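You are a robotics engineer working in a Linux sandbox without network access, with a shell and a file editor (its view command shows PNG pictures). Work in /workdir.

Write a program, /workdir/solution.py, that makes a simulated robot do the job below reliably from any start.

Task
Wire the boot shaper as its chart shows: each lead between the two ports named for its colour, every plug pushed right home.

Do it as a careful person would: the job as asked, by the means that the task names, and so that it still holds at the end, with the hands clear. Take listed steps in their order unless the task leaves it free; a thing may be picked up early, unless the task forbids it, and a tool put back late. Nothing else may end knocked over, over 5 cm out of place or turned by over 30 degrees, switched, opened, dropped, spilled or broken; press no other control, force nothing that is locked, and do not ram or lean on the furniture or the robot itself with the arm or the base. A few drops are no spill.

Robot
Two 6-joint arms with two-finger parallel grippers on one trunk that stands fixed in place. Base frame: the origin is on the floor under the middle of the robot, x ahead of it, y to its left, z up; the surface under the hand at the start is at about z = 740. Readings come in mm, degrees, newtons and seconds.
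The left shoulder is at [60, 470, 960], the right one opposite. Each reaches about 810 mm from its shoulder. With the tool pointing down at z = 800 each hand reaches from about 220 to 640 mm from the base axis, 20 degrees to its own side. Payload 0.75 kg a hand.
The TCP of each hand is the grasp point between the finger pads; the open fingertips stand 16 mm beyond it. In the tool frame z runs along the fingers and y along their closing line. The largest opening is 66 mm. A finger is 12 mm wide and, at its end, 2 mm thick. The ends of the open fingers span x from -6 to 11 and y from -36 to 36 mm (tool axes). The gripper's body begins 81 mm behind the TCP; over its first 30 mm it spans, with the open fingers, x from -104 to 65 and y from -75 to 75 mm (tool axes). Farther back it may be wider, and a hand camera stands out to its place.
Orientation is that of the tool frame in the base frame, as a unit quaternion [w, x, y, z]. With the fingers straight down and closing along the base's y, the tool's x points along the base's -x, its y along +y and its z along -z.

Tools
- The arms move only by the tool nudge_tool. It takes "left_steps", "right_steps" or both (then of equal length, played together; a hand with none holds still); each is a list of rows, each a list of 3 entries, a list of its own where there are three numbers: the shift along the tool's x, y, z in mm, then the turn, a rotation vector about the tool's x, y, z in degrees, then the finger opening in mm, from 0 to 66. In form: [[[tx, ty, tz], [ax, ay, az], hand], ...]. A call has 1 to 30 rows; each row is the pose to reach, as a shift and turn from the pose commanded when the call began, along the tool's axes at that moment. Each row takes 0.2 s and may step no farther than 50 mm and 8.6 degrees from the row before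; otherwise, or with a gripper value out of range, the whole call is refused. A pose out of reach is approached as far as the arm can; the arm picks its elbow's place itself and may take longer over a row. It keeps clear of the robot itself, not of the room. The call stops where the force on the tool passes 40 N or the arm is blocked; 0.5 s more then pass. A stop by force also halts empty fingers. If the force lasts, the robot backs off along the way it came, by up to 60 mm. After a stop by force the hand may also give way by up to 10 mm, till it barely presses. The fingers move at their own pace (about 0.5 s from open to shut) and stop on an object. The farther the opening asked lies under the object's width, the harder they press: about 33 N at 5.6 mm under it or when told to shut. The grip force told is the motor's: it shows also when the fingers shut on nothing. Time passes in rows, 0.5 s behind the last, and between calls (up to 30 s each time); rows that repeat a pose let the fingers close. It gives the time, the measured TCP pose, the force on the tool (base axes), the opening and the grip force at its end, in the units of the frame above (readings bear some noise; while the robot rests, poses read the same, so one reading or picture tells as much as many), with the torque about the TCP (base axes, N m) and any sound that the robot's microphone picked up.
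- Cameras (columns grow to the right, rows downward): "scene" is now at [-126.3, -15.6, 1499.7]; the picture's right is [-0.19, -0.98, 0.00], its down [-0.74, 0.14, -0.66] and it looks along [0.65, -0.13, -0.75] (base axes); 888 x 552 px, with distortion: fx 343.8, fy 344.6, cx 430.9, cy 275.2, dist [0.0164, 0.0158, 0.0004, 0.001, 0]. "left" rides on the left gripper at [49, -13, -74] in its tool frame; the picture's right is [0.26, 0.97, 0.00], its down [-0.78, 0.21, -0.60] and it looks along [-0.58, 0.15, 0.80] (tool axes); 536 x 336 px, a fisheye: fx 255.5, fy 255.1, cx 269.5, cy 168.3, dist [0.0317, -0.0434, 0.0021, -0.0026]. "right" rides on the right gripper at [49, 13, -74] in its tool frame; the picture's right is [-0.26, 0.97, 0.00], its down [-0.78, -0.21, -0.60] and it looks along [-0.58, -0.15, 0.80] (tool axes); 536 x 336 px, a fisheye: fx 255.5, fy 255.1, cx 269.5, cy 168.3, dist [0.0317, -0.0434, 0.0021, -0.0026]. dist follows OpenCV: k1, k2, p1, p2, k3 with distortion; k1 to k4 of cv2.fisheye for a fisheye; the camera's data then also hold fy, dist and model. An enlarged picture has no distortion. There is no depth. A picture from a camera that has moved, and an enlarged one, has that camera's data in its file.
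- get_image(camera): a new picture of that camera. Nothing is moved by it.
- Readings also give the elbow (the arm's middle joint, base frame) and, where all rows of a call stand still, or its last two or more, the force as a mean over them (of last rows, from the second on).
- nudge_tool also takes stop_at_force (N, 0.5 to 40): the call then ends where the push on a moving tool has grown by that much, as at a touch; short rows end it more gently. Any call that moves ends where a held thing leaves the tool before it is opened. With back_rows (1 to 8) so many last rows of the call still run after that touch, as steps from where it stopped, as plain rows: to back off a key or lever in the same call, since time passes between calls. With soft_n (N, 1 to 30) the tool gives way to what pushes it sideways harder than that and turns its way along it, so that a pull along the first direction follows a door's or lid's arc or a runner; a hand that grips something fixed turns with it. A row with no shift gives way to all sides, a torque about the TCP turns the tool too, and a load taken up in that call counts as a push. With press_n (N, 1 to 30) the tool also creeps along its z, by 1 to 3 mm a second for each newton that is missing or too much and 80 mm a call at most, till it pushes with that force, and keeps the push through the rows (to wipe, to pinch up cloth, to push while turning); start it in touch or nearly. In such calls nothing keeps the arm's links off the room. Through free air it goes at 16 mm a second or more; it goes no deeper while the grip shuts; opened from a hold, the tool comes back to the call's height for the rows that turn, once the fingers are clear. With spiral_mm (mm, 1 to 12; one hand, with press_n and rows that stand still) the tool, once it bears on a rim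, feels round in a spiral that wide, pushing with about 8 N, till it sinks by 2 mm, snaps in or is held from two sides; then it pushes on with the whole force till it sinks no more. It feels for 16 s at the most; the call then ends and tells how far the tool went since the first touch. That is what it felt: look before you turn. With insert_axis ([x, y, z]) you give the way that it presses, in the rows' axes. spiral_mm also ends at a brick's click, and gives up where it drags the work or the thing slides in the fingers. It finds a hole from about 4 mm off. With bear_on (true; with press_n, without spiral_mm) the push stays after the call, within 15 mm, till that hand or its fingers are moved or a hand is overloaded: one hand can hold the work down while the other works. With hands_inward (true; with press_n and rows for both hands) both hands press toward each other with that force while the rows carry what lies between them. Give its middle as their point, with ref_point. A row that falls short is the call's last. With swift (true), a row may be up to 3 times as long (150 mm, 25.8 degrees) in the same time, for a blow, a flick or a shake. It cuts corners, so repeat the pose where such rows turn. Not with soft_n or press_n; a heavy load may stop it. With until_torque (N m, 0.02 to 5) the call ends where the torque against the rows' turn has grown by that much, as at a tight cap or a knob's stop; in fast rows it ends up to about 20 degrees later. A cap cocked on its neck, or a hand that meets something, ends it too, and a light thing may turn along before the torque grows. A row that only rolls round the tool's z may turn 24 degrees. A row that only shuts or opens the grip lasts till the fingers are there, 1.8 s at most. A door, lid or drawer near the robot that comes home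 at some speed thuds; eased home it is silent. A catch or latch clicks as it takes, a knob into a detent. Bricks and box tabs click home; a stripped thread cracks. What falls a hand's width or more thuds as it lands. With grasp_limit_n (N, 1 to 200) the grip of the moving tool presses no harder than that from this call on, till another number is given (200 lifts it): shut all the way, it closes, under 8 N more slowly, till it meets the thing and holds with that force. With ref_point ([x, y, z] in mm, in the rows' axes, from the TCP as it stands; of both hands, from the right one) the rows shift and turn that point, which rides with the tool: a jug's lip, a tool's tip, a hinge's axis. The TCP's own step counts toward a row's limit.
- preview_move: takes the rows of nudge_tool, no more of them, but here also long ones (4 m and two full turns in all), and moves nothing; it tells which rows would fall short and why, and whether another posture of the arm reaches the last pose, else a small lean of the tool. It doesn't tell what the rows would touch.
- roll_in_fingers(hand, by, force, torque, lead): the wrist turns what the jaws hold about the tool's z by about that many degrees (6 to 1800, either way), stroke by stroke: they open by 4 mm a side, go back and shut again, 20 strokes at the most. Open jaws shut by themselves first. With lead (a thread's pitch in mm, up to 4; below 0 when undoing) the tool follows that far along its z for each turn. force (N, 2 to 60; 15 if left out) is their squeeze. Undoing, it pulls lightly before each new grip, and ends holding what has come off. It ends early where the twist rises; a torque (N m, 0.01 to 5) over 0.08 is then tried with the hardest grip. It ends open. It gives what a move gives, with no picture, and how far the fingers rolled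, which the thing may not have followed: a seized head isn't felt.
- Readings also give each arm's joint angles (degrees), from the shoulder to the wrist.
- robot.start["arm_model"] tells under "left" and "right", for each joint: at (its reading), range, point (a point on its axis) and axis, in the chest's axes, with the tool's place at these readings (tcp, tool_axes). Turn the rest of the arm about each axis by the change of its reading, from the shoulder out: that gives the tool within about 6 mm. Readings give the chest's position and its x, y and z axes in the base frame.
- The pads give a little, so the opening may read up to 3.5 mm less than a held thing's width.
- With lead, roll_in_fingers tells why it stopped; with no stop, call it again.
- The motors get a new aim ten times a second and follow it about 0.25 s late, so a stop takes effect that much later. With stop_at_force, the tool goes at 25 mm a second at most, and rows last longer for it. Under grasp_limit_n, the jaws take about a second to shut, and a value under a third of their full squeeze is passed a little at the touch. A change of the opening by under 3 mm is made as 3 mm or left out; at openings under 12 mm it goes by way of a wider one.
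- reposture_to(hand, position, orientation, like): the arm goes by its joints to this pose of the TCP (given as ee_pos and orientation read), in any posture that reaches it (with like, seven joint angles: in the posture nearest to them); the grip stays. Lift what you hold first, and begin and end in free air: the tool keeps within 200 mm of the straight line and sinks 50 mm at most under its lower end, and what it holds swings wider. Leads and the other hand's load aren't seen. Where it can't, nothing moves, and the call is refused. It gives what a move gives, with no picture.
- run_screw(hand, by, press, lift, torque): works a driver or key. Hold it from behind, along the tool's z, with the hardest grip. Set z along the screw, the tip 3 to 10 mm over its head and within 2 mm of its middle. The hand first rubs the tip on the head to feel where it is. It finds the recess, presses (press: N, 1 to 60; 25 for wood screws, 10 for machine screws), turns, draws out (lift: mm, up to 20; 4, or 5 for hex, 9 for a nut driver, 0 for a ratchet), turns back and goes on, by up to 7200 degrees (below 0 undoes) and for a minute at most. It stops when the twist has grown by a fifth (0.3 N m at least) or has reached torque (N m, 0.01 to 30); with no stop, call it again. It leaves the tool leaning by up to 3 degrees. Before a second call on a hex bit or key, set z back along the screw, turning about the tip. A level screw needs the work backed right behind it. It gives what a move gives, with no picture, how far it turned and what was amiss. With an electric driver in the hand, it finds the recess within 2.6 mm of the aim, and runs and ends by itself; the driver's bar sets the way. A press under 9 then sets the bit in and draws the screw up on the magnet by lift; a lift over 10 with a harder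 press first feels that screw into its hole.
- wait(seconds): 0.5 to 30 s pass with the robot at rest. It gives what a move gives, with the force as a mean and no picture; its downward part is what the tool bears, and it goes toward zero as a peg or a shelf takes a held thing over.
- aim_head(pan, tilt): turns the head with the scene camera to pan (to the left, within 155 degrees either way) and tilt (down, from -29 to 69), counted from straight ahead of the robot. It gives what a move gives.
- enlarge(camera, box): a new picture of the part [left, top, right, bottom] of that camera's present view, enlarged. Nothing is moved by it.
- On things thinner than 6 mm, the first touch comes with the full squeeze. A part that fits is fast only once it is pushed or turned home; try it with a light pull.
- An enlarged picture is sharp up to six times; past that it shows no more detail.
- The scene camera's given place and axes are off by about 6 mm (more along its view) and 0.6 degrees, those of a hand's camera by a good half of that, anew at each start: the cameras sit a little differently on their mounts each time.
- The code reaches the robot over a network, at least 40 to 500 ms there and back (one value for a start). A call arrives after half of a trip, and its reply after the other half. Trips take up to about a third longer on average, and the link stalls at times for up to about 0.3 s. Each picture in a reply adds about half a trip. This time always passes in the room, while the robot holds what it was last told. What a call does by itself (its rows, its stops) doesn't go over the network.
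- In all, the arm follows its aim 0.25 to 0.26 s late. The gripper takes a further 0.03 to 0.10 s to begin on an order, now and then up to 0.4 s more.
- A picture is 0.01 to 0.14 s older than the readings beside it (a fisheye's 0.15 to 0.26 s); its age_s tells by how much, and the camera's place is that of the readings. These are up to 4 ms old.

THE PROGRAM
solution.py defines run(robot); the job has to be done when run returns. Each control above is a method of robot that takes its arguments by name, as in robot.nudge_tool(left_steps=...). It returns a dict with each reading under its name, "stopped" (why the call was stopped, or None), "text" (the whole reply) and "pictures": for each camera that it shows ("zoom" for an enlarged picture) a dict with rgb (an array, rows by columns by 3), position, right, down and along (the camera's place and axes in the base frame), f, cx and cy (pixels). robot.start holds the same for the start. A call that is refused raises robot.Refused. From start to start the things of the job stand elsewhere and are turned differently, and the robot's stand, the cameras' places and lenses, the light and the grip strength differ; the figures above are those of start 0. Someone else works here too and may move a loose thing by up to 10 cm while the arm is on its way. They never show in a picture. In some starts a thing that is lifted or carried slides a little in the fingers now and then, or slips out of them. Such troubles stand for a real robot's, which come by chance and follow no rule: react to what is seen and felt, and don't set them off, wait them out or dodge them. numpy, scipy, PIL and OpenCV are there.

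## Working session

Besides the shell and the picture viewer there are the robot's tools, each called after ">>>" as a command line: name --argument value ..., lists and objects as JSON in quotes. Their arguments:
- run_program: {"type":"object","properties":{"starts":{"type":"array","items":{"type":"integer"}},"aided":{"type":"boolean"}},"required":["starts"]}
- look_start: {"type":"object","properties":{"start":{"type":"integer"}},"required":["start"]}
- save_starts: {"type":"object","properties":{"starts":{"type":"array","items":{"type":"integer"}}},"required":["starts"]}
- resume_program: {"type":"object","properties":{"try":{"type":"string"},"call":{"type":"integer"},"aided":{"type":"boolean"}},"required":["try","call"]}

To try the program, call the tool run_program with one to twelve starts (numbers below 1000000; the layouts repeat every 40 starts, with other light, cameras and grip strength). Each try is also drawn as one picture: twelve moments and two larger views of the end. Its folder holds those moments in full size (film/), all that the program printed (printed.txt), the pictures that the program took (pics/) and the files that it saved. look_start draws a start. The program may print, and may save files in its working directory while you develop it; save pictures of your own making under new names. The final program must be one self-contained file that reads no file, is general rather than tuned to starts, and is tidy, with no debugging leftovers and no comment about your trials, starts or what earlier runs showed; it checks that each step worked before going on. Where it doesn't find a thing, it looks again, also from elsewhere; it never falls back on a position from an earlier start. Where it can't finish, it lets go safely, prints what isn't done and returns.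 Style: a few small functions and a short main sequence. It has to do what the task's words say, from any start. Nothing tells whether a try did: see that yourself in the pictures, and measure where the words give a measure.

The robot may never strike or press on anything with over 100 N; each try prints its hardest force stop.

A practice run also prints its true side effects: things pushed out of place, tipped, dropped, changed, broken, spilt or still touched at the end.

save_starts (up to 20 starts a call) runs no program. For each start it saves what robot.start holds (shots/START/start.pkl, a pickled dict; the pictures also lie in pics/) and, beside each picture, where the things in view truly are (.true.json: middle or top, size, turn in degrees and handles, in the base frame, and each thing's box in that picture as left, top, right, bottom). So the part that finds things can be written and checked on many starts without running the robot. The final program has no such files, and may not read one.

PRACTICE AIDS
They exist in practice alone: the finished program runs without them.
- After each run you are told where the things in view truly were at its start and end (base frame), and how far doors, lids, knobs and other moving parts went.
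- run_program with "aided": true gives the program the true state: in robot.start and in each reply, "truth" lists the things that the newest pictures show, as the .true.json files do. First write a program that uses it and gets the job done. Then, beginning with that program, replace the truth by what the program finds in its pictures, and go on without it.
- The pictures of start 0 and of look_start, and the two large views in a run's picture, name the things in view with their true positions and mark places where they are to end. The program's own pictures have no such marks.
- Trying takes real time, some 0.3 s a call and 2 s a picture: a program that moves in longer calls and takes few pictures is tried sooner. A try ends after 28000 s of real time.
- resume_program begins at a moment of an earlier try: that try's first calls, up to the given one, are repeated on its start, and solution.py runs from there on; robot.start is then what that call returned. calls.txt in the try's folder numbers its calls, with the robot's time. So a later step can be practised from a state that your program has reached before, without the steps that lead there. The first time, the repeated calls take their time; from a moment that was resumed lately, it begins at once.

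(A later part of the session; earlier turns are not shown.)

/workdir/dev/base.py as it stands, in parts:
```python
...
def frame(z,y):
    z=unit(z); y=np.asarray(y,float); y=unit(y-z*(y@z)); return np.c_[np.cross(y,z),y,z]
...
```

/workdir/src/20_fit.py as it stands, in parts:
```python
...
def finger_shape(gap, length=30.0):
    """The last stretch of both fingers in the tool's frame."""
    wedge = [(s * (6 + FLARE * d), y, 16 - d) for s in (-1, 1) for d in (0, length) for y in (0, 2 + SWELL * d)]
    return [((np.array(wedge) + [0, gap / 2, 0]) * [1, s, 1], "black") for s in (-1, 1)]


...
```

View /workdir/tmp/a.png

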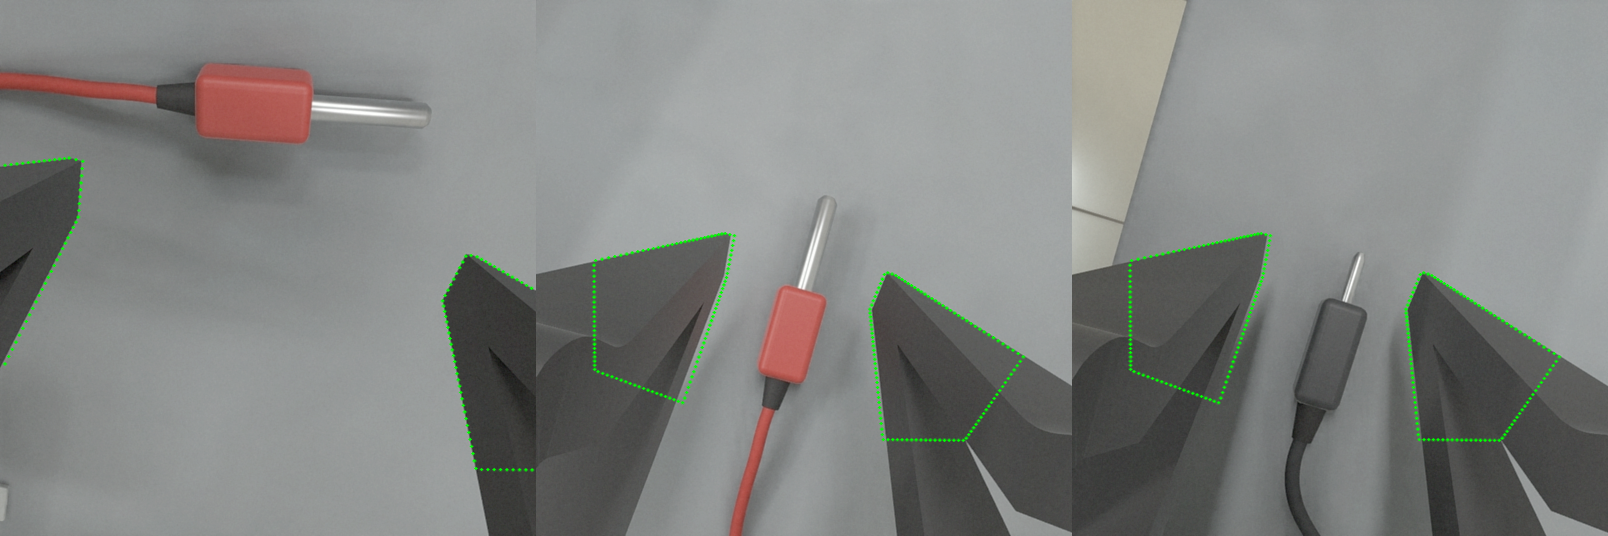

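```bash
cd /workdir; ls; ls dev src runs; cat src/10_geometry.py src/20_fit.py
```

```text
dev
mont.py
pics
runs
shots
solution.py
src
start0
stats.py
tmp
dev:
base.py
cam.py
cat.py
fr.py
fr2.py
fr3.py
head.py
kin.py
mv.py
t1.py
t2.py
t3.py
t4.py
t5.py
t6.py
viz.py

runs:
002_start1
004_start0
005_start0
005_start1
006_start0

src:
10_geometry.py
20_fit.py
"""Wires the boot shaper: five leads, ten plugs, each pushed home in the port that the chart names.

Lengths are in mm. The rig's frame has its origin on the bench under the controller's START port.
A plug's frame has its origin in the middle of its body, x along the pin and z out of its upper face.
"""
from itertools import product

import cv2
import numpy as np
from scipy import ndimage
from scipy.spatial.transform import Rotation

BENCH = 740.0
DECK = 41.0
UP = np.array([0.0, 0.0, 1.0])
HANDS = ("left", "right")

PORTS = {"LEFT FORM HEAT": (-3, 293), "LEFT FORM PROBE": (-3, 237), "HEAT L": (0, 113), "PROBE L": (0, 56.5),
         "START": (0, 0), "PROBE R": (0, -56.5), "HEAT R": (0, -113), "RIGHT FORM PROBE": (-3, -237),
         "RIGHT FORM HEAT": (-3, -293), "START SWITCH OUT": (-190, 0)}
CHART = {"red": ("LEFT FORM HEAT", "HEAT L"), "green": ("LEFT FORM PROBE", "PROBE L"),
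         "black": ("START SWITCH OUT", "START"), "yellow": ("RIGHT FORM PROBE", "PROBE R"),
         "blue": ("RIGHT FORM HEAT", "HEAT R")}
WIDTH = {"red": 15.0, "blue": 15.0, "green": 12.0, "yellow": 12.0, "black": 12.0}
PIN = {"red": 30.0, "blue": 30.0, "green": 14.0, "yellow": 14.0, "black": 14.0}
HALF_BODY = 14.0
DISC_RADIUS = 12.5


# ---------------------------------------------------------------- geometry

def unit(v):
    return np.asarray(v, float) / np.linalg.norm(v)


def turn(vector):
    """Rotation matrix of a rotation vector in degrees."""
    return Rotation.from_rotvec(np.asarray(vector, float), degrees=True).as_matrix()


def turn_vector(R):
    return Rotation.from_matrix(R).as_rotvec(degrees=True)


def angle(a, b):
    return np.degrees(np.arccos(np.clip(unit(a) @ unit(b), -1, 1)))


def heading(degrees):
    return np.array([np.cos(np.radians(degrees)), np.sin(np.radians(degrees)), 0.0])


def axes(x, z):
    """The frame with this x axis whose z axis comes nearest to z."""
    x = unit(x)
    y = unit(np.cross(z, x))
    return np.column_stack([x, y, np.cross(x, y)])


class Pose:
    def __init__(self, p=(0, 0, 0), R=np.eye(3)):
        self.p, self.R = np.array(p, float), np.array(R, float)

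    def __call__(self, points):
        return self.p + np.asarray(points, float) @ self.R.T

    def __matmul__(self, other):
        return Pose(self(other.p), self.R @ other.R)

    @property
    def inv(self):
        return Pose(-self.p @ self.R, self.R.T)

    def shifted(self, by):
        return Pose(self.p + by, self.R)


# ---------------------------------------------------------------- pictures and outline fitting

class View:
    """A picture with its camera."""

    def __init__(self, picture):
        u, _, v = np.linalg.svd(np.column_stack([picture["right"], picture["down"], picture["along"]]))
        self.pose = Pose(picture["position"], u @ v)
        self.rgb = np.asarray(picture["rgb"], np.float32)
        self.f = np.array([picture["f"], picture.get("fy", picture["f"])])
        self.centre = np.array([picture["cx"], picture["cy"]])
        self.dist = np.asarray(picture.get("dist", np.zeros(5)), float)
        self.fisheye = picture.get("model") == "fisheye"

    def project(self, points):
        c = self.pose.inv(points)
        k = self.dist
        if self.fisheye:
            r = np.hypot(c[..., 0], c[..., 1]) + 1e-9
            a = np.minimum(np.arctan2(r, c[..., 2]), 1.5)
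            xy = c[..., :2] * (a * np.polyval(np.r_[k[3::-1], 1], a * a) / r)[..., None]
        else:
            xy = c[..., :2] / np.maximum(c[..., 2:], 1e-3)
            x, y = xy[..., 0], xy[..., 1]
            r2 = x * x + y * y
            tangential = np.stack([2 * k[2] * x * y + k[3] * (r2 + 2 * x * x), k[2] * (r2 + 2 * y * y) + 2 * k[3] * x * y], -1)
            xy = xy * np.polyval([k[4], k[1], k[0], 1], r2)[..., None] + tangential
        return xy * self.f + self.centre

    def shows(self, uv, margin=1):
        size = np.array(self.rgb.shape[1::-1])
        return np.all((uv >= margin) & (uv <= size - 1 - margin), -1)

    def sample(self, uv):
        uv = np.clip(uv, -10, 5000).astype(np.float32)
        return cv2.remap(self.rgb, uv[..., 0], uv[..., 1], cv2.INTER_CUBIC, borderMode=cv2.BORDER_REPLICATE).clip(0, 255)


def tint(rgb, colour):
    """How much of this colour the pixels have, in grey levels."""
    r, g, b = np.moveaxis(rgb, -1, 0)
    return {"red": r - np.maximum(g, b) - np.maximum(g - b, 0), "green": g - np.maximum(r, b),
            "blue": b - np.maximum(r, g), "yellow": np.minimum(r, g) - b, "black": -(r + g + b) / 3}[colour]


def lathe(*profile):
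    a = np.linspace(0, 2 * np.pi, 32, endpoint=False)
    return np.array([(x, r * np.cos(t), r * np.sin(t)) for x, r in profile for t in a])


def plug_shape(colour):
    """Convex parts of a plug, each with the colour that tells it from its ground (None for metal)."""
    corner, half, tip = 2.5, WIDTH[colour] / 2, HALF_BODY + PIN[colour]
    ball = np.array([unit(v) for v in product((0, 0.3, 0.6, 1), repeat=3) if max(v) == 1]) * corner
    body = np.vstack([(ball + np.array([HALF_BODY, half, half]) - corner) * s for s in product((-1, 1), repeat=3)])
    radius, blunt = (3.15, 1.7) if PIN[colour] > 20 else (1.7, 0.7)
    return [(body, colour), (lathe((HALF_BODY, radius), (tip - 2, radius), (tip, blunt)), None),
            (lathe((-HALF_BODY, 4.0), (-HALF_BODY - 10, 2.6)), "black")]


def finger_shape(gap, length=30.0):
    """The last stretch of both fingers in the tool's frame."""
    wedge = [(s * (6 + FLARE * d), y, 16 - d) for s in (-1, 1) for d in (0, length) for y in (0, 2 + SWELL * d)]
    return [((np.array(wedge) + [0, gap / 2, 0]) * [1, s, 1], "black") for s in (-1, 1)]


FLARE, SWELL = 0.36, 0.6
DISC = [(lathe((0, DISC_RADIUS), (0, DISC_RADIUS))[:32] @ turn([0, 90, 0]).T, "black")]


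def hull(view, points):
    uv = view.project(points).astype(np.float32)
    order = cv2.convexHull(uv, clockwise=False, returnPoints=False).ravel()
    return order, uv[order]


def outline(view, shape, pose, hiding=()):
    """Points on the shape's visible outline (shape's frame), their normals in the picture and their parts."""
    hulls = [hull(view, pose(part)) for part, _ in shape]
    covers = [uv for _, uv in hulls] + [hull(view, part)[1] for part in hiding]
    rows = []
    for k, (order, uv) in enumerate(hulls):
        corners = shape[k][0][np.r_[order, order[0]]]
        sides = np.roll(uv, -1, 0) - uv
        length = np.linalg.norm(sides, axis=1) + 1e-9
        ends = np.r_[0, np.cumsum(length)]
        for s in np.linspace(0, ends[-1], 110, endpoint=False):
            i = np.searchsorted(ends, s, side="right") - 1
            t = (s - ends[i]) / length[i]
            at = uv[i] + t * sides[i]
            if all(cv2.pointPolygonTest(c, (float(at[0]), float(at[1])), True) < -1.5 for j, c in enumerate(covers) if j != k):
                rows.append(np.r_[corners[i] + t * (corners[i + 1] - corners[i]), sides[i, ::-1] * [1, -1] / length[i], k])
    rows = np.array(rows).reshape(-1, 6)
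    rows = rows[view.shows(view.project(pose(rows[:, :3])), 3)]
    return rows[:, :3], rows[:, 3:5], rows[:, 5].astype(int)


def edge_profiles(view, uv, normals, colours, offsets):
    """Edge strength, 0 to 1, along each normal."""
    along = normals[:, ::-1] * [1, -1]
    line = uv[:, None] + offsets[:, None] * normals[:, None]
    rgb = sum(view.sample(line + s * along[:, None]) for s in (-1.5, 0, 1.5)) / 3
    level = ndimage.gaussian_filter1d(rgb.max(2), 4, axis=1) + 25
    slope = np.zeros(line.shape[:2])
    for colour in set(colours):
        rows = np.array([c == colour for c in colours])
        fall = -ndimage.gaussian_filter1d(tint(rgb[rows], colour or "black"), 1.6, axis=1, order=1)
        slope[rows] = np.maximum(fall, 0) if colour else np.abs(fall)
    slope /= level
    return slope / (ndimage.maximum_filter1d(slope, 9, axis=1) + 0.008)


def moved(pose, step):
    return pose @ Pose(step[:3], turn(step[3:]))


def fit(view, shape, guess, spread, hiding=(), keep=None):
    """Moves the shape, within about spread (shifts and turns in its frame), onto the picture's edges.

    Returns its pose and, for each part, the share of its outline that lies on an edge.
    """
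    spread = np.asarray(spread, float)
    state, shares = np.zeros(6), np.zeros(len(shape))
    random = np.random.default_rng(0)
    for starts, reach, blurs in ((150, 70, (8, 5, 3, 2, 1.2)), (20, 16, (3, 2, 1.2)), (1, 8, (1.2, 0.8))):
        pose = moved(guess, state * spread)
        points, normals, parts = outline(view, shape, pose, hiding)
        if keep is not None:
            kept = keep(points)
            points, normals, parts = points[kept], normals[kept], parts[kept]
        if len(points) < 12:
            return guess, np.zeros(len(shape))
        uv = view.project(pose(points))
        J = np.column_stack([((view.project(moved(guess, (state + 0.01 * e) * spread)(points)) - uv) * normals).sum(1) * 100
                             for e in np.eye(6)])
        offsets = np.arange(-reach, reach + 0.1, 0.5)
        strength = edge_profiles(view, uv, normals, [shape[k][1] for k in parts], offsets)
        index = np.arange(len(points))
        steps = random.normal(size=(starts, 6)) * random.random((starts, 1)) * (1.3 if reach > 20 else 0.2)
        steps[0] = 0

        def cell(steps):
            return np.clip(np.round((steps @ J.T + reach) * 2).astype(int), 0, len(offsets) - 1)

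        for blur in blurs:
            mass = ndimage.gaussian_filter1d(strength ** 3, 2 * blur, axis=1, mode="constant") + 1e-6
            aim = ndimage.gaussian_filter1d(strength ** 3 * offsets, 2 * blur, axis=1, mode="constant") / mass
            for _ in range(5):
                at = cell(steps)
                weight = mass[index, at] / blur
                normal = np.einsum("sk,ki,kj->sij", weight, J, J, optimize=True) + np.eye(6)
                steps = np.linalg.solve(normal, ((weight * aim[index, at]) @ J - state)[..., None])[..., 0]
        found = ndimage.maximum_filter1d(strength, 3, axis=1)[index, cell(steps)]
        best = np.argmax((found ** 2).sum(1) - 1.5 * ((state + steps) ** 2).sum(1))
        state = state + steps[best]
        shares = np.array([(found[best][parts == k] > 0.5).sum() / max((parts == k).sum(), 1) for k in range(len(shape))])
    return moved(guess, state * spread), shares
```

```bash
cd /workdir; cat dev/kin.py dev/mv.py dev/viz.py dev/t2.py dev/t6.py dev/cat.py; cat solution.py | tail -80
```

```text
import numpy as np
from scipy.spatial.transform import Rotation as Rot
SH={'left':np.array([60.,470,960]),'right':np.array([60.,-470,960])}
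L1=np.hypot(300,59.55); A1=np.arctan2(59.55,300); L2=300.; L3=199.8
def rx(a): c,s=np.cos(a),np.sin(a); return np.array([[1,0,0],[0,c,-s],[0,s,c]])
def ry(a): c,s=np.cos(a),np.sin(a); return np.array([[c,0,s],[0,1,0],[-s,0,c]])
def rz(a): c,s=np.cos(a),np.sin(a); return np.array([[c,-s,0],[s,c,0],[0,0,1]])
TOOL=ry(np.pi/2)
def fk(h,q,full=False):
    R1=rz(q[0]); R2=R1@ry(q[1]); e=SH[h]+R2@[59.55,0,300]
    R3=R2@ry(q[2]-np.pi/2); w=e+R3@[L2,0,0]
    R4=R3@rx(q[3]); R5=R4@ry(q[4]); R6=R5@rx(q[5]); p=w+R6@[L3,0,0]
    if full:
        ax=np.array([R1[:,2],R2[:,1],R3[:,1],R4[:,0],R5[:,1],R6[:,0]]); pt=np.array([SH[h],SH[h],e,w,w,w])
        return p,R6@TOOL,np.c_[np.cross(ax,p-pt),ax].T
    return p,R6@TOOL
def ik(h,p,R,near=None):
    w=p-L3*R[:,2]-SH[h]; r=np.hypot(w[0],w[1]); d=np.hypot(r,w[2])
    c=(L1**2+d*d-L2**2)/(2*L1*d)
    if abs(c)>1: return None
    up=np.arctan2(r,w[2])-np.arccos(c); q1=np.arctan2(w[1],w[0]); q2=up-A1
    fo=np.arctan2(r-L1*np.sin(up),w[2]-L1*np.cos(up)); q3=fo-q2
    M=(rz(q1)@ry(fo-np.pi/2)).T@R@TOOL.T
    q5=np.arccos(np.clip(M[0,0],-1,1)); q4=np.arctan2(M[1,0],-M[2,0]); q6=np.arctan2(M[0,1],M[0,2])
    return np.array([q1,q2,q3,q4,q5,q6])
if __name__=='__main__':
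    import pickle
    np.set_printoptions(precision=2,suppress=True)
    for s in range(6):
        r=pickle.load(open(f'/workdir/shots/{s}/start.pkl','rb'))
        for h in SH:
            q=r[h+'_orientation']; R=Rot.from_quat([q[1],q[2],q[3],q[0]]).as_matrix(); p=np.array(r[h+'_ee_pos'])
            k=ik(h,p,R); print(h,np.degrees(k),r['arm_model'][h]['at'],fk(h,k)[0]-p)
import numpy as np, cv2, pickle
np.set_printoptions(precision=1,suppress=True,linewidth=160)
def unit(v):
    v=np.asarray(v,float); return v/np.linalg.norm(v)
def pose(r,h):
    q=r[h+'_orientation']; return np.array(r[h+'_ee_pos'],float), Rot.from_quat([q[1],q[2],q[3],q[0]]).as_matrix()
def joints(r,h):
    return np.radians(np.array(r[h+'_joint angles'])[[0,1,3,4,5,6]]*([-1,1,1,-1,1,-1] if h=='left' else 1))
UP=np.array([0,0,1.])
def zx(z,x):
    z=unit(z); x=unit(np.asarray(x,float)-z*(z@x)); return np.c_[x,np.cross(z,x),z]
DOWN=zx(-UP,[-1,0,0])
def pickR(u,th):
    u=unit(u); th=np.radians(th); return zx(np.cos(th)*u-np.sin(th)*UP,u)
def insR(az,th):
    az,th=np.radians(az),np.radians(th); d=np.array([np.cos(az),np.sin(az),0]); return zx(d*np.sin(th)-UP*np.cos(th),-UP)
class T:
    def __init__(s,robot):
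        s.r=robot; s.last=robot.start; s.c={h:pose(robot.start,h) for h in SH}; s.gap={h:robot.start[h+'_finger_gap'] for h in SH}; s.n=0; s.log=[]
    def path(s,h,poses,hold=0,**kw):
        while poses:
            part,poses=poses[:20],poses[20:]
            p0,R0=s.c[h]
            rows=[[(R0.T@(p-p0)).tolist(),Rot.from_matrix(R0.T@R).as_rotvec(degrees=True).tolist(),float(s.gap[h])] for p,R in part]
            if not poses: rows+=[rows[-1]]*hold
            s.last=r=s.r.nudge_tool(**{h+'_steps':rows},**kw); s.c[h]=part[-1]
            s.log.append((h,part,{k:v for k,v in r.items() if k not in('pictures','truth')}))
            if r['stopped']: print('STOP',r['stopped']); break
        p,R=pose(r,h)
        print(h,r['t'],'at',p,'err',p-s.c[h][0],Rot.from_matrix(R@s.c[h][1].T).as_rotvec(degrees=True),'F',r[h+'_contact_force'],'gap',r[h+'_finger_gap'],r[h+'_finger_force'],'J',np.degrees(joints(r,h)).round())
        extra=[l for l in r['text'].split('\n') if not l.startswith(('t:','left','right','chest','head'))]
        if extra: print('   TEXT',extra)
    def go(s,h,p,R,hold=0,step=35,gap=None,**kw):
        if gap is not None: s.gap[h]=gap
        p0,R0=s.c[h]; p=np.array(p,float); a=Rot.from_matrix(R0.T@R).as_rotvec()
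        n=int(max(1,np.ceil(np.linalg.norm(p-p0)/step),np.ceil(np.degrees(np.linalg.norm(a))/7.5)))
        s.path(h,[(p0+(p-p0)*k/n,R0@Rot.from_rotvec(a*k/n).as_matrix()) for k in range(1,n+1)],hold,**kw)
    def pic(s,name,cam,box=None):
        r=s.r.enlarge(camera=cam,box=box) if box else s.r.get_image(camera=cam)
        pickle.dump(r,open(f'{name}.pkl','wb')); cv2.imwrite(f'x_{name}.png',list(r['pictures'].values())[0]['rgb'][...,::-1]); return r
import glob,pickle,json
for _f in sorted(glob.glob('/workdir/src/[1-8]*.py')): exec(compile(open(_f).read(),_f,'exec'))
np.set_printoptions(precision=2,suppress=True,linewidth=170)
def loadv(f):
    if f.endswith('.pkl'): return View(list(pickle.load(open(f,'rb'))['pictures'].values())[0])
    p=json.load(open(f[:-4]+'.json')); p['rgb']=cv2.imread(f)[...,::-1]; return View(p)
def draw(v,items,scale=2,gamma=.6,im=None):
    if im is None: im=cv2.resize((255*(v.rgb[...,::-1]/255)**gamma).astype(np.uint8),None,fx=scale,fy=scale,interpolation=cv2.INTER_CUBIC)
    for shape,pose,hid,col in items:
        P,n,k=outline(v,shape,pose,hid)
        for q in (v.project(pose(P))+.5)*scale-.5: cv2.circle(im,(int(q[0]*16),int(q[1]*16)),16,col,-1,cv2.LINE_AA,4)
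    return im
def grid(ims,n,out,H=None):
    if H: ims=[cv2.resize(i,(int(i.shape[1]*H/i.shape[0]),H),interpolation=cv2.INTER_AREA) for i in ims]
    h=max(i.shape[0] for i in ims); ims=[np.pad(i,((0,h-i.shape[0]),(0,0),(0,0))) for i in ims]
    rows=[np.hstack(ims[i:i+n]) for i in range(0,len(ims),n)]; W=max(r.shape[1] for r in rows)
    cv2.imwrite(out,np.vstack([np.pad(r,((0,0),(0,W-r.shape[1]),(0,0))) for r in rows]))
def tool(r,h):
    q=r[h+'_orientation']; return Pose(r[h+'_ee_pos'],Rotation.from_quat([q[1],q[2],q[3],q[0]]).as_matrix())
import sys,pickle; sys.path.insert(0,'dev')
from cam import *; from kin import *
from scipy import ndimage as ni
np.set_printoptions(precision=1,suppress=True,linewidth=200)
P=np.array([[-3,293],[-3,237],[0,113],[0,56.6],[0,0],[0,-56.6],[0,-113],[-3,-237],[-3,-293],[-190,0]])
def ortho(c,x0,x1,y0,y1,z,s):
    X,Y=np.meshgrid(np.arange(x0,x1,s),np.arange(y0,y1,s),indexing='ij')
    uv=c.px(np.dstack([X,Y,np.full(X.shape,z)])).astype(np.float32)
    return cv2.remap(c.rgb,uv[...,0],uv[...,1],cv2.INTER_CUBIC).astype(np.float32)
out={}
for s in range(40):
    c=load(f'shots/{s}/pics/000_scene.png'); S=1.5
    g=np.log(ortho(c,200,800,-550,650,781,S).mean(2)+8)
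    inner=ni.gaussian_filter(g,3)
    ring=np.sort([ni.shift(ni.gaussian_filter(g,1.3),(13*np.cos(a),13*np.sin(a)),order=1) for a in np.arange(8)*np.pi/4],axis=0)[2]
    r=np.clip(ring-inner,0,.7)
    best=(0,)
    for a in np.radians(np.arange(-20,20,.5)):
        Q=P@rz(a)[:2,:2].T/S
        sc=sum(np.roll(r,(-int(round(i)),-int(round(j))),(0,1)) for i,j in Q)
        k=np.unravel_index(sc.argmax(),sc.shape)
        if sc[k]>best[0]: best=(sc[k],a,np.array(k),Q)
    sc,a,k,Q=best; o=k*S+[200,-550]; res=[]
    for q in Q+k:
        i,j=np.round(q).astype(int); w=(ring-inner)[i-6:i+7,j-6:j+7]
        if w.max()>.35:
            m=np.clip(w-.6*w.max(),0,None); cc=np.array(ni.center_of_mass(m))+[i-6,j-6]; res.append('%3.0f,%3.0f'%tuple((cc-q)*S))
        else: res.append('   -   ')
    out[s]=(o,a); print(s,o,'%.1f'%np.degrees(a),'%.1f'%sc,'|'.join(res))
pickle.dump(out,open('tmp/rigs.pkl','wb'))
c=load('runs/004_start0/pics/005_zoom.png')
p=c.at(np.array([(1000,573),(1060,570),(1130,538),(1200,485),(1260,458),(1320,452),(1390,462),(1440,498),(1465,560),(1490,612),(1545,632)])/2,742); print(np.linalg.norm(np.diff(p,axis=0),axis=1).sum())
exec(open('dev/viz.py').read())
from scipy.optimize import least_squares
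st=pickle.load(open('shots/0/start.pkl','rb')); mount=tool(st,'left').inv@View(st['pictures']['left']).pose
data=[(loadv('runs/004_start0/l2.pkl'),66),(loadv('runs/006_start0/43b.pkl'),35),(loadv('runs/006_start0/27c.pkl'),35),(loadv('runs/004_start0/l1.pkl'),66)]
def shp(a,gap,L=30):
    w,y0,t,fi,si,fo,so=a
    W=[(s*(w+(fi if o==0 else fo)*d),y0+(si*d if o==0 else t+so*d),16-d) for s in(-1,1) for d in(0,L) for o in(0,1)]
    return [((np.array(W)+[0,gap/2,0])*[1,s,1],'black') for s in(-1,1)]
# dark-region contours near the tips
C=[]
for v,g in data:
    gr=cv2.GaussianBlur(v.rgb.mean(2),(0,0),.7); big=cv2.resize(gr,None,fx=4,fy=4,interpolation=cv2.INTER_CUBIC)
    m=(big<78).astype(np.uint8); T=v.pose@mount.inv; pts=[]
    for s in(-1,1):
        tip=v.project(T([0,s*g/2,16])); seed=((v.project(T([5,s*(g/2+4),8]))+.5)*4).astype(int)
        n,lab=cv2.connectedComponents(m); c=cv2.findContours((lab==lab[seed[1],seed[0]]).astype(np.uint8),cv2.RETR_EXTERNAL,cv2.CHAIN_APPROX_NONE)[0][0][:,0]
        c=(c+.5)/4-.5; c=c[(np.linalg.norm(c-tip,axis=1)<v.f[0]*.2)&v.shows(c,3)]; pts.append(c[::8])
    C.append(pts)
def res(x):
    out=[]
    for (v,g),pts in zip(data,C):
        T=v.pose@mount.inv@Pose(x[7:10])
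        for (part,_),c in zip(shp(x[:7],g,35),pts):
            dense=np.vstack([part[i]+(part[j]-part[i])*np.linspace(0,1,8)[:,None] for i in range(8) for j in range(i)]) if 0 else part
            uv=v.project(T(dense)); o=cv2.convexHull(uv.astype(np.float32),returnPoints=False).ravel(); H=uv[o]; e=np.roll(H,-1,0)-H; n=e[:,::-1]*[1,-1]/np.linalg.norm(e,axis=1)[:,None]
            out.append(((c[:,None]-H)*n).sum(2).max(1))
    return np.r_[np.concatenate(out),(x[5]-x[3])*3,x[7:10]*.1]
data=data[:3];C=C[:3]
r=least_squares(res,[6,0,2,.33,.1,.33,.55,0,0,0],loss='soft_l1',f_scale=.5); print(r.x,np.abs(r.fun).mean())
grid([draw(v,[(shp(r.x[:7],g),v.pose@mount.inv@Pose(r.x[7:]),(),(0,255,0))],1) for v,g in data],3,'tmp/a.png')
O=[];S=[]
for s in range(40):
    st=pickle.load(open(f'shots/{s}/start.pkl','rb'))
    for h in HANDS:
        v=View(st['pictures'][h]); T=tool(st,h)
        p,sh=fit(v,shp(r.x[:7],66),T,[3,3,3,.3,.3,.3],keep=lambda P:P[:,2]>-12); O.append((T.inv@p).p); S.append(sh)
O=np.array(O); print(np.mean(S,0),np.sort(np.min(S,1))[:10],O[::2].mean(0),O[1::2].mean(0),O.std(0),O[0])
import sys,cv2,numpy as np
out=sys.argv[1]; n=int(sys.argv[2]); H=int(sys.argv[3]); fs=sys.argv[4:]
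ims=[]
for f in fs:
    im=cv2.imread(f); im=cv2.resize(im,(int(im.shape[1]*H/im.shape[0]),H),interpolation=cv2.INTER_AREA if im.shape[0]>H else cv2.INTER_CUBIC)
    cv2.putText(im,f.split('/')[-1][:-4],(5,18),0,.55,(255,0,255),1); ims.append(im)
rows=[np.hstack(ims[i:i+n]) for i in range(0,len(ims),n)]
W=max(r.shape[1] for r in rows)
cv2.imwrite(out,np.vstack([np.pad(r,((0,0),(0,W-r.shape[1]),(0,0))) for r in rows]))
    R4=R3@rx(q[3]); R5=R4@ry(q[4]); R6=R5@rx(q[5]); p=w+R6@[L3,0,0]
    if full:
        ax=np.array([R1[:,2],R2[:,1],R3[:,1],R4[:,0],R5[:,1],R6[:,0]]); pt=np.array([SH[h],SH[h],e,w,w,w])
        return p,R6@TOOL,np.c_[np.cross(ax,p-pt),ax].T
    return p,R6@TOOL
def ik(h,p,R,near=None):
    w=p-L3*R[:,2]-SH[h]; r=np.hypot(w[0],w[1]); d=np.hypot(r,w[2])
    c=(L1**2+d*d-L2**2)/(2*L1*d)
    if abs(c)>1: return None
    up=np.arctan2(r,w[2])-np.arccos(c); q1=np.arctan2(w[1],w[0]); q2=up-A1
    fo=np.arctan2(r-L1*np.sin(up),w[2]-L1*np.cos(up)); q3=fo-q2
    M=(rz(q1)@ry(fo-np.pi/2)).T@R@TOOL.T
    q5=np.arccos(np.clip(M[0,0],-1,1)); q4=np.arctan2(M[1,0],-M[2,0]); q6=np.arctan2(M[0,1],M[0,2])
    return np.array([q1,q2,q3,q4,q5,q6])
import numpy as np, cv2, pickle
np.set_printoptions(precision=1,suppress=True,linewidth=160)
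def unit(v):
    v=np.asarray(v,float); return v/np.linalg.norm(v)
def pose(r,h):
    q=r[h+'_orientation']; return np.array(r[h+'_ee_pos'],float), Rot.from_quat([q[1],q[2],q[3],q[0]]).as_matrix()
def joints(r,h):
    return np.radians(np.array(r[h+'_joint angles'])[[0,1,3,4,5,6]]*([-1,1,1,-1,1,-1] if h=='left' else 1))
UP=np.array([0,0,1.])
def zx(z,x):
    z=unit(z); x=unit(np.asarray(x,float)-z*(z@x)); return np.c_[x,np.cross(z,x),z]
DOWN=zx(-UP,[-1,0,0])
def pickR(u,th):
    u=unit(u); th=np.radians(th); return zx(np.cos(th)*u-np.sin(th)*UP,u)
def insR(az,th):
    az,th=np.radians(az),np.radians(th); d=np.array([np.cos(az),np.sin(az),0]); return zx(d*np.sin(th)-UP*np.cos(th),-UP)
class T:
    def __init__(s,robot):
        s.r=robot; s.last=robot.start; s.c={h:pose(robot.start,h) for h in SH}; s.gap={h:robot.start[h+'_finger_gap'] for h in SH}; s.n=0; s.log=[]
    def path(s,h,poses,hold=0,**kw):
        while poses:
            part,poses=poses[:20],poses[20:]
            p0,R0=s.c[h]
            rows=[[(R0.T@(p-p0)).tolist(),Rot.from_matrix(R0.T@R).as_rotvec(degrees=True).tolist(),float(s.gap[h])] for p,R in part]
            if not poses: rows+=[rows[-1]]*hold
            s.last=r=s.r.nudge_tool(**{h+'_steps':rows},**kw); s.c[h]=part[-1]
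            s.log.append((h,part,{k:v for k,v in r.items() if k not in('pictures','truth')}))
            if r['stopped']: print('STOP',r['stopped']); break
        p,R=pose(r,h)
        print(h,r['t'],'at',p,'err',p-s.c[h][0],Rot.from_matrix(R@s.c[h][1].T).as_rotvec(degrees=True),'F',r[h+'_contact_force'],'gap',r[h+'_finger_gap'],r[h+'_finger_force'],'J',np.degrees(joints(r,h)).round())
        extra=[l for l in r['text'].split('\n') if not l.startswith(('t:','left','right','chest','head'))]
        if extra: print('   TEXT',extra)
    def go(s,h,p,R,hold=0,step=35,gap=None,**kw):
        if gap is not None: s.gap[h]=gap
        p0,R0=s.c[h]; p=np.array(p,float); a=Rot.from_matrix(R0.T@R).as_rotvec()
        n=int(max(1,np.ceil(np.linalg.norm(p-p0)/step),np.ceil(np.degrees(np.linalg.norm(a))/7.5)))
        s.path(h,[(p0+(p-p0)*k/n,R0@Rot.from_rotvec(a*k/n).as_matrix()) for k in range(1,n+1)],hold,**kw)
    def pic(s,name,cam,box=None):
        r=s.r.enlarge(camera=cam,box=box) if box else s.r.get_image(camera=cam)
        pickle.dump(r,open(f'{name}.pkl','wb')); cv2.imwrite(f'x_{name}.png',list(r['pictures'].values())[0]['rgb'][...,::-1]); return r
def run(robot):
    t=T(robot); th=55
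    for h,c,u,port,az,hh in [('left',[387,353,747],[-.25,.97,0],[536.5,235.5,781],5,43),('left',[258,273,746],[0,1,0],[535,-58.5,781],-15,27)][int(0):]:
        u=unit(u); c=np.array(c,float)-u*(9 if hh>30 else 1); port=np.array(port); n=str(hh)
        R=pickR(u,th)
        t.go(h,c+[0,0,150],DOWN); t.go(h,c+[0,0,50],R,gap=35)
        t.pic(n+'a',h); t.pic(n+'b',h,[150,20,390,260])
        t.go(h,c+[0,0,25],R)
        t.pic(n+'c',h,[150,20,390,260])
        t.go(h,c+[0,0,3],R,step=6)
        t.pic(n+'d',h,[150,20,390,260])
        t.go(h,c+[0,0,3],R,gap=0,hold=3)
        t.pic(n+'e',h,[150,20,390,260])
        t.go(h,c+[0,0,90],R)
        t.pic(n+'f',h,[150,20,390,260])
        R=insR(az,th)
        t.go(h,port+[-40,0,110],R)
        r=t.pic(n+'g',h,[150,20,390,260])
        t.go(h,port+[0,0,hh+30],R)
        t.pic(n+'h',h,[150,20,390,260])
        t.go(h,port+[0,0,hh+8],R,step=6)
        t.pic(n+'i',h); r=t.pic(n+'j',h,[150,20,390,260]); t.pic(n+'k',h,[220,50,330,160]); print([x for x in r['truth'] if 'plug' in x['name']])
        t.pic(n+'l','scene',[250,200,480,340])
        t.go(h,port+[-80,0,100],R)
        t.go(h,c+[0,0,30],pickR(u,th)); t.go(h,c+[0,0,30],pickR(u,th),gap=35,hold=2)
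        t.go(h,c+[0,0,150],DOWN)
```

```bash
cd /workdir; python3 - <<'E'
s=open('src/20_fit.py').read()
old=s[s.index('def finger_shape'):s.index('DISC = [')]
new='''def finger_shape(gap, length=30.0):
    """The last stretch of both fingers in the tool's frame."""
    wedge = [(s * (4.9 + flare * d), gap / 2 + y + swell * d, 16 - d) for s in (-1, 1) for d in (0, length)
             for y, flare, swell in ((-1.2, 0.31, 0.07), (2.0, 0.18, 0.5))]
    return [(np.array(wedge) * [1, s, 1], "black") for s in (-1, 1)]


'''
open('src/20_fit.py','w').write(s.replace(old,new))
E
rm -f tmp/a.png; python3 dev/cat.py tmp/a.png 4 400 runs/006_start0/x_43{c,e,f,g,h,j,k}.png runs/006_start0/x_27j.png; cat runs/006_start0/printed.txt | cut -c1-250
```

```text
left 2.6 at [389.7 342.6 893.3] err [ 0.5 -1.7 -3.7] [ 0.   1.1 -0. ] F [14.1, -6.2, -2.1] gap 66.0 0.0 J [-21.   8. 113.  -0.  60. -21.]
left 5.7 at [388.6 342.9 801.5] err [-0.6 -1.4  4.5] [-1.2 -0.3  0.8] F [-10.2, 7.4, 2.3] gap 35.0 0.0 J [-33.  33. 102.  23.  73.  30.]
left 8.2 at [388.7 342.4 777.7] err [-0.5 -1.9  5.7] [-0.8 -0.1  0.3] F [-4.2, 2.7, 4.5] gap 35.0 0.1 J [-34.  37. 101.  23.  71.  28.]
left 10.6 at [387.9 343.1 756.4] err [-1.3 -1.2  6.4] [-0.6 -0.2  0.2] F [-11.0, 6.6, 10.0] gap 34.8 0.1 J [-34.  40. 101.  24.  68.  27.]
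left 13.1 at [390.1 342.7 756.2] err [ 0.9 -1.6  6.2] [-0.5 -0.3  0.1] F [-11.9, 8.4, 10.4] gap 13.8 33.0 J [-34.  40. 101.  24.  68.  27.]
left 15.3 at [386.3 345.1 827.3] err [-2.9  0.8 -9.7] [ 0.3  1.4 -0.1] F [1.7, 0.3, -7.5] gap 13.8 33.0 J [-33.  31. 101.  23.  78.  32.]
left 20.1 at [495.2 236.5 896.7] err [-1.3  1.   5.7] [-1.2  0.1  0.1] F [-3.3, 4.1, 4.1] gap 13.8 33.0 J [ -42.   19.  116.   89.   36. -122.]
left 22.1 at [534.1 235.7 858.5] err [-2.4  0.2  4.5] [-0.7 -0.1  0.1] F [-9.7, 6.1, 3.9] gap 13.8 33.1 J [ -38.   29.  109.   96.   34. -126.]
left 24.6 at [535.3 234.1 837.7] err [-1.2 -1.4  5.7] [-1.  -0.  -0.2] F [-6.9, 5.5, 4.6] gap 13.8 33.2 J [ -38.   32.  109.  100.   34. -131.]
[{'name': 'red plug', 'centre': [542.0, 248.0, 827.0], 'size': [15.0, 15.0, 68.0], 'yaw': 8.0, 'tilt': 5, 'foot_top_z': [792.0, 862.0]}, {'name': 'red plug', 'centre': [490.0, 98.0, 751.0], 'size': [15.0, 15.0, 68.0], 'yaw': -47.0, 'tilt': 76, 'foot_
left 28.7 at [459.  235.1 874.3] err [ 2.5 -0.4 -6.7] [-0.3  0.6 -0.1] F [9.3, -8.1, -8.2] gap 13.8 32.9 J [ -46.   19.  122.   93.   39. -130.]
left 32.9 at [388.5 342.5 781.3] err [-0.7 -1.8  4.3] [-1.3 -0.5  0.6] F [-11.2, 8.9, 3.0] gap 13.8 33.1 J [-33.  36. 102.  23.  70.  28.]
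left 34.8 at [388.8 342.1 781.2] err [-0.4 -2.2  4.2] [-1.1 -0.4  0.5] F [-7.6, 5.9, 3.8] gap 34.8 0.0 J [-33.  36. 101.  23.  71.  29.]
left 37.9 at [388.3 342.8 891.7] err [-0.9 -1.5 -5.3] [-0.2  1.1 -0.6] F [12.7, -5.8, -2.0] gap 34.8 0.0 J [-21.   8. 114.  -1.  59. -20.]
left 39.9 at [258.7 271.8 893.6] err [ 0.7 -0.2 -2.4] [-0.1  0.5  0.2] F [9.8, -8.6, -1.2] gap 34.8 0.1 J [-45.  -5. 129.  -0.  56. -45.]
left 43.4 at [258.7 272.1 800.9] err [0.7 0.1 4.9] [-0.8 -0.8  0.8] F [-6.2, 10.3, 3.9] gap 34.8 0.1 J [-57.  26. 116.  19.  69.  20.]
left 45.8 at [258.3 271.8 777.8] err [ 0.3 -0.2  6.8] [-0.6 -0.   0.2] F [-3.9, 7.8, 5.7] gap 34.8 0.1 J [-58.  30. 116.  20.  66.  19.]
left 48.2 at [258.6 271.5 755.6] err [ 0.6 -0.5  6.6] [-0.5 -0.1  0.1] F [-6.4, 7.3, 8.7] gap 34.8 0.2 J [-58.  33. 116.  20.  63.  18.]
left 50.8 at [259.4 271.3 755.8] err [ 1.4 -0.7  6.8] [-0.4 -0.4  0.2] F [-5.2, 5.5, 10.7] gap 11.0 32.8 J [-58.  34. 115.  20.  63.  18.]
left 53.0 at [257.  272.7 829. ] err [-1.   0.7 -7. ] [ 0.4 -0.1  0.3] F [3.3, -3.2, -8.6] gap 11.0 33.0 J [-58.  22. 115.  19.  74.  22.]
left 57.7 at [495.8 -58.2 895.5] err [0.8 0.3 4.5] [ 0.1  0.4 -0. ] F [-10.9, 21.0, 2.0] gap 11.0 32.8 J [-60.  52.  55.  56.  44. -77.]
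left 59.7 at [534.7 -58.4 843.6] err [-0.3  0.1  5.6] [-0.   0.4  0.2] F [-12.5, 22.2, 3.6] gap 11.0 33.0 J [-57.  63.  44.  55.  42. -75.]
left 62.2 at [534.9 -59.  822.2] err [-0.1 -0.5  6.2] [-0.3  0.1  0.1] F [-8.6, 13.1, 5.5] gap 11.0 32.4 J [-57.  65.  44.  57.  40. -78.]
[{'name': 'red plug', 'centre': [377.0, 355.0, 751.0], 'size': [15.0, 15.0, 68.0], 'yaw': -1.0, 'tilt': 81, 'foot_top_z': [735.0, 766.0]}, {'name': 'red plug', 'centre': [487.0, 86.0, 747.0], 'size': [15.0, 15.0, 68.0], 'yaw': -104.0, 'tilt': 90, 'fo
left 66.5 at [454.6 -57.2 861.1] err [ -0.4   1.3 -19.9] [ 1.2  0.8 -0.1] F [10.4, -20.4, -7.0] gap 11.0 32.8 J [-64.  51.  64.  63.  44. -88.]
left 70.4 at [263.7 264.7 780.7] err [ 5.7 -7.3  4.7] [-2.  -1.4  0.6] F [2.8, -1.6, 3.4] gap 11.0 32.9 J [-57.  29. 115.  20.  65.  19.]
left 72.1 at [262.6 266.5 780.5] err [ 4.6 -5.5  4.5] [-1.5 -0.9  0. ] F [-0.2, -0.3, 3.5] gap 35.0 0.1 J [-58.  29. 115.  20.  65.  19.]
left 75.7 at [257.5 270.8 894.6] err [-0.5 -1.2 -1.4] [ 0.2  0.5 -0.5] F [8.8, -9.6, -0.9] gap 35.0 0.0 J [-45.  -5. 129.  -0.  56. -44.]
```

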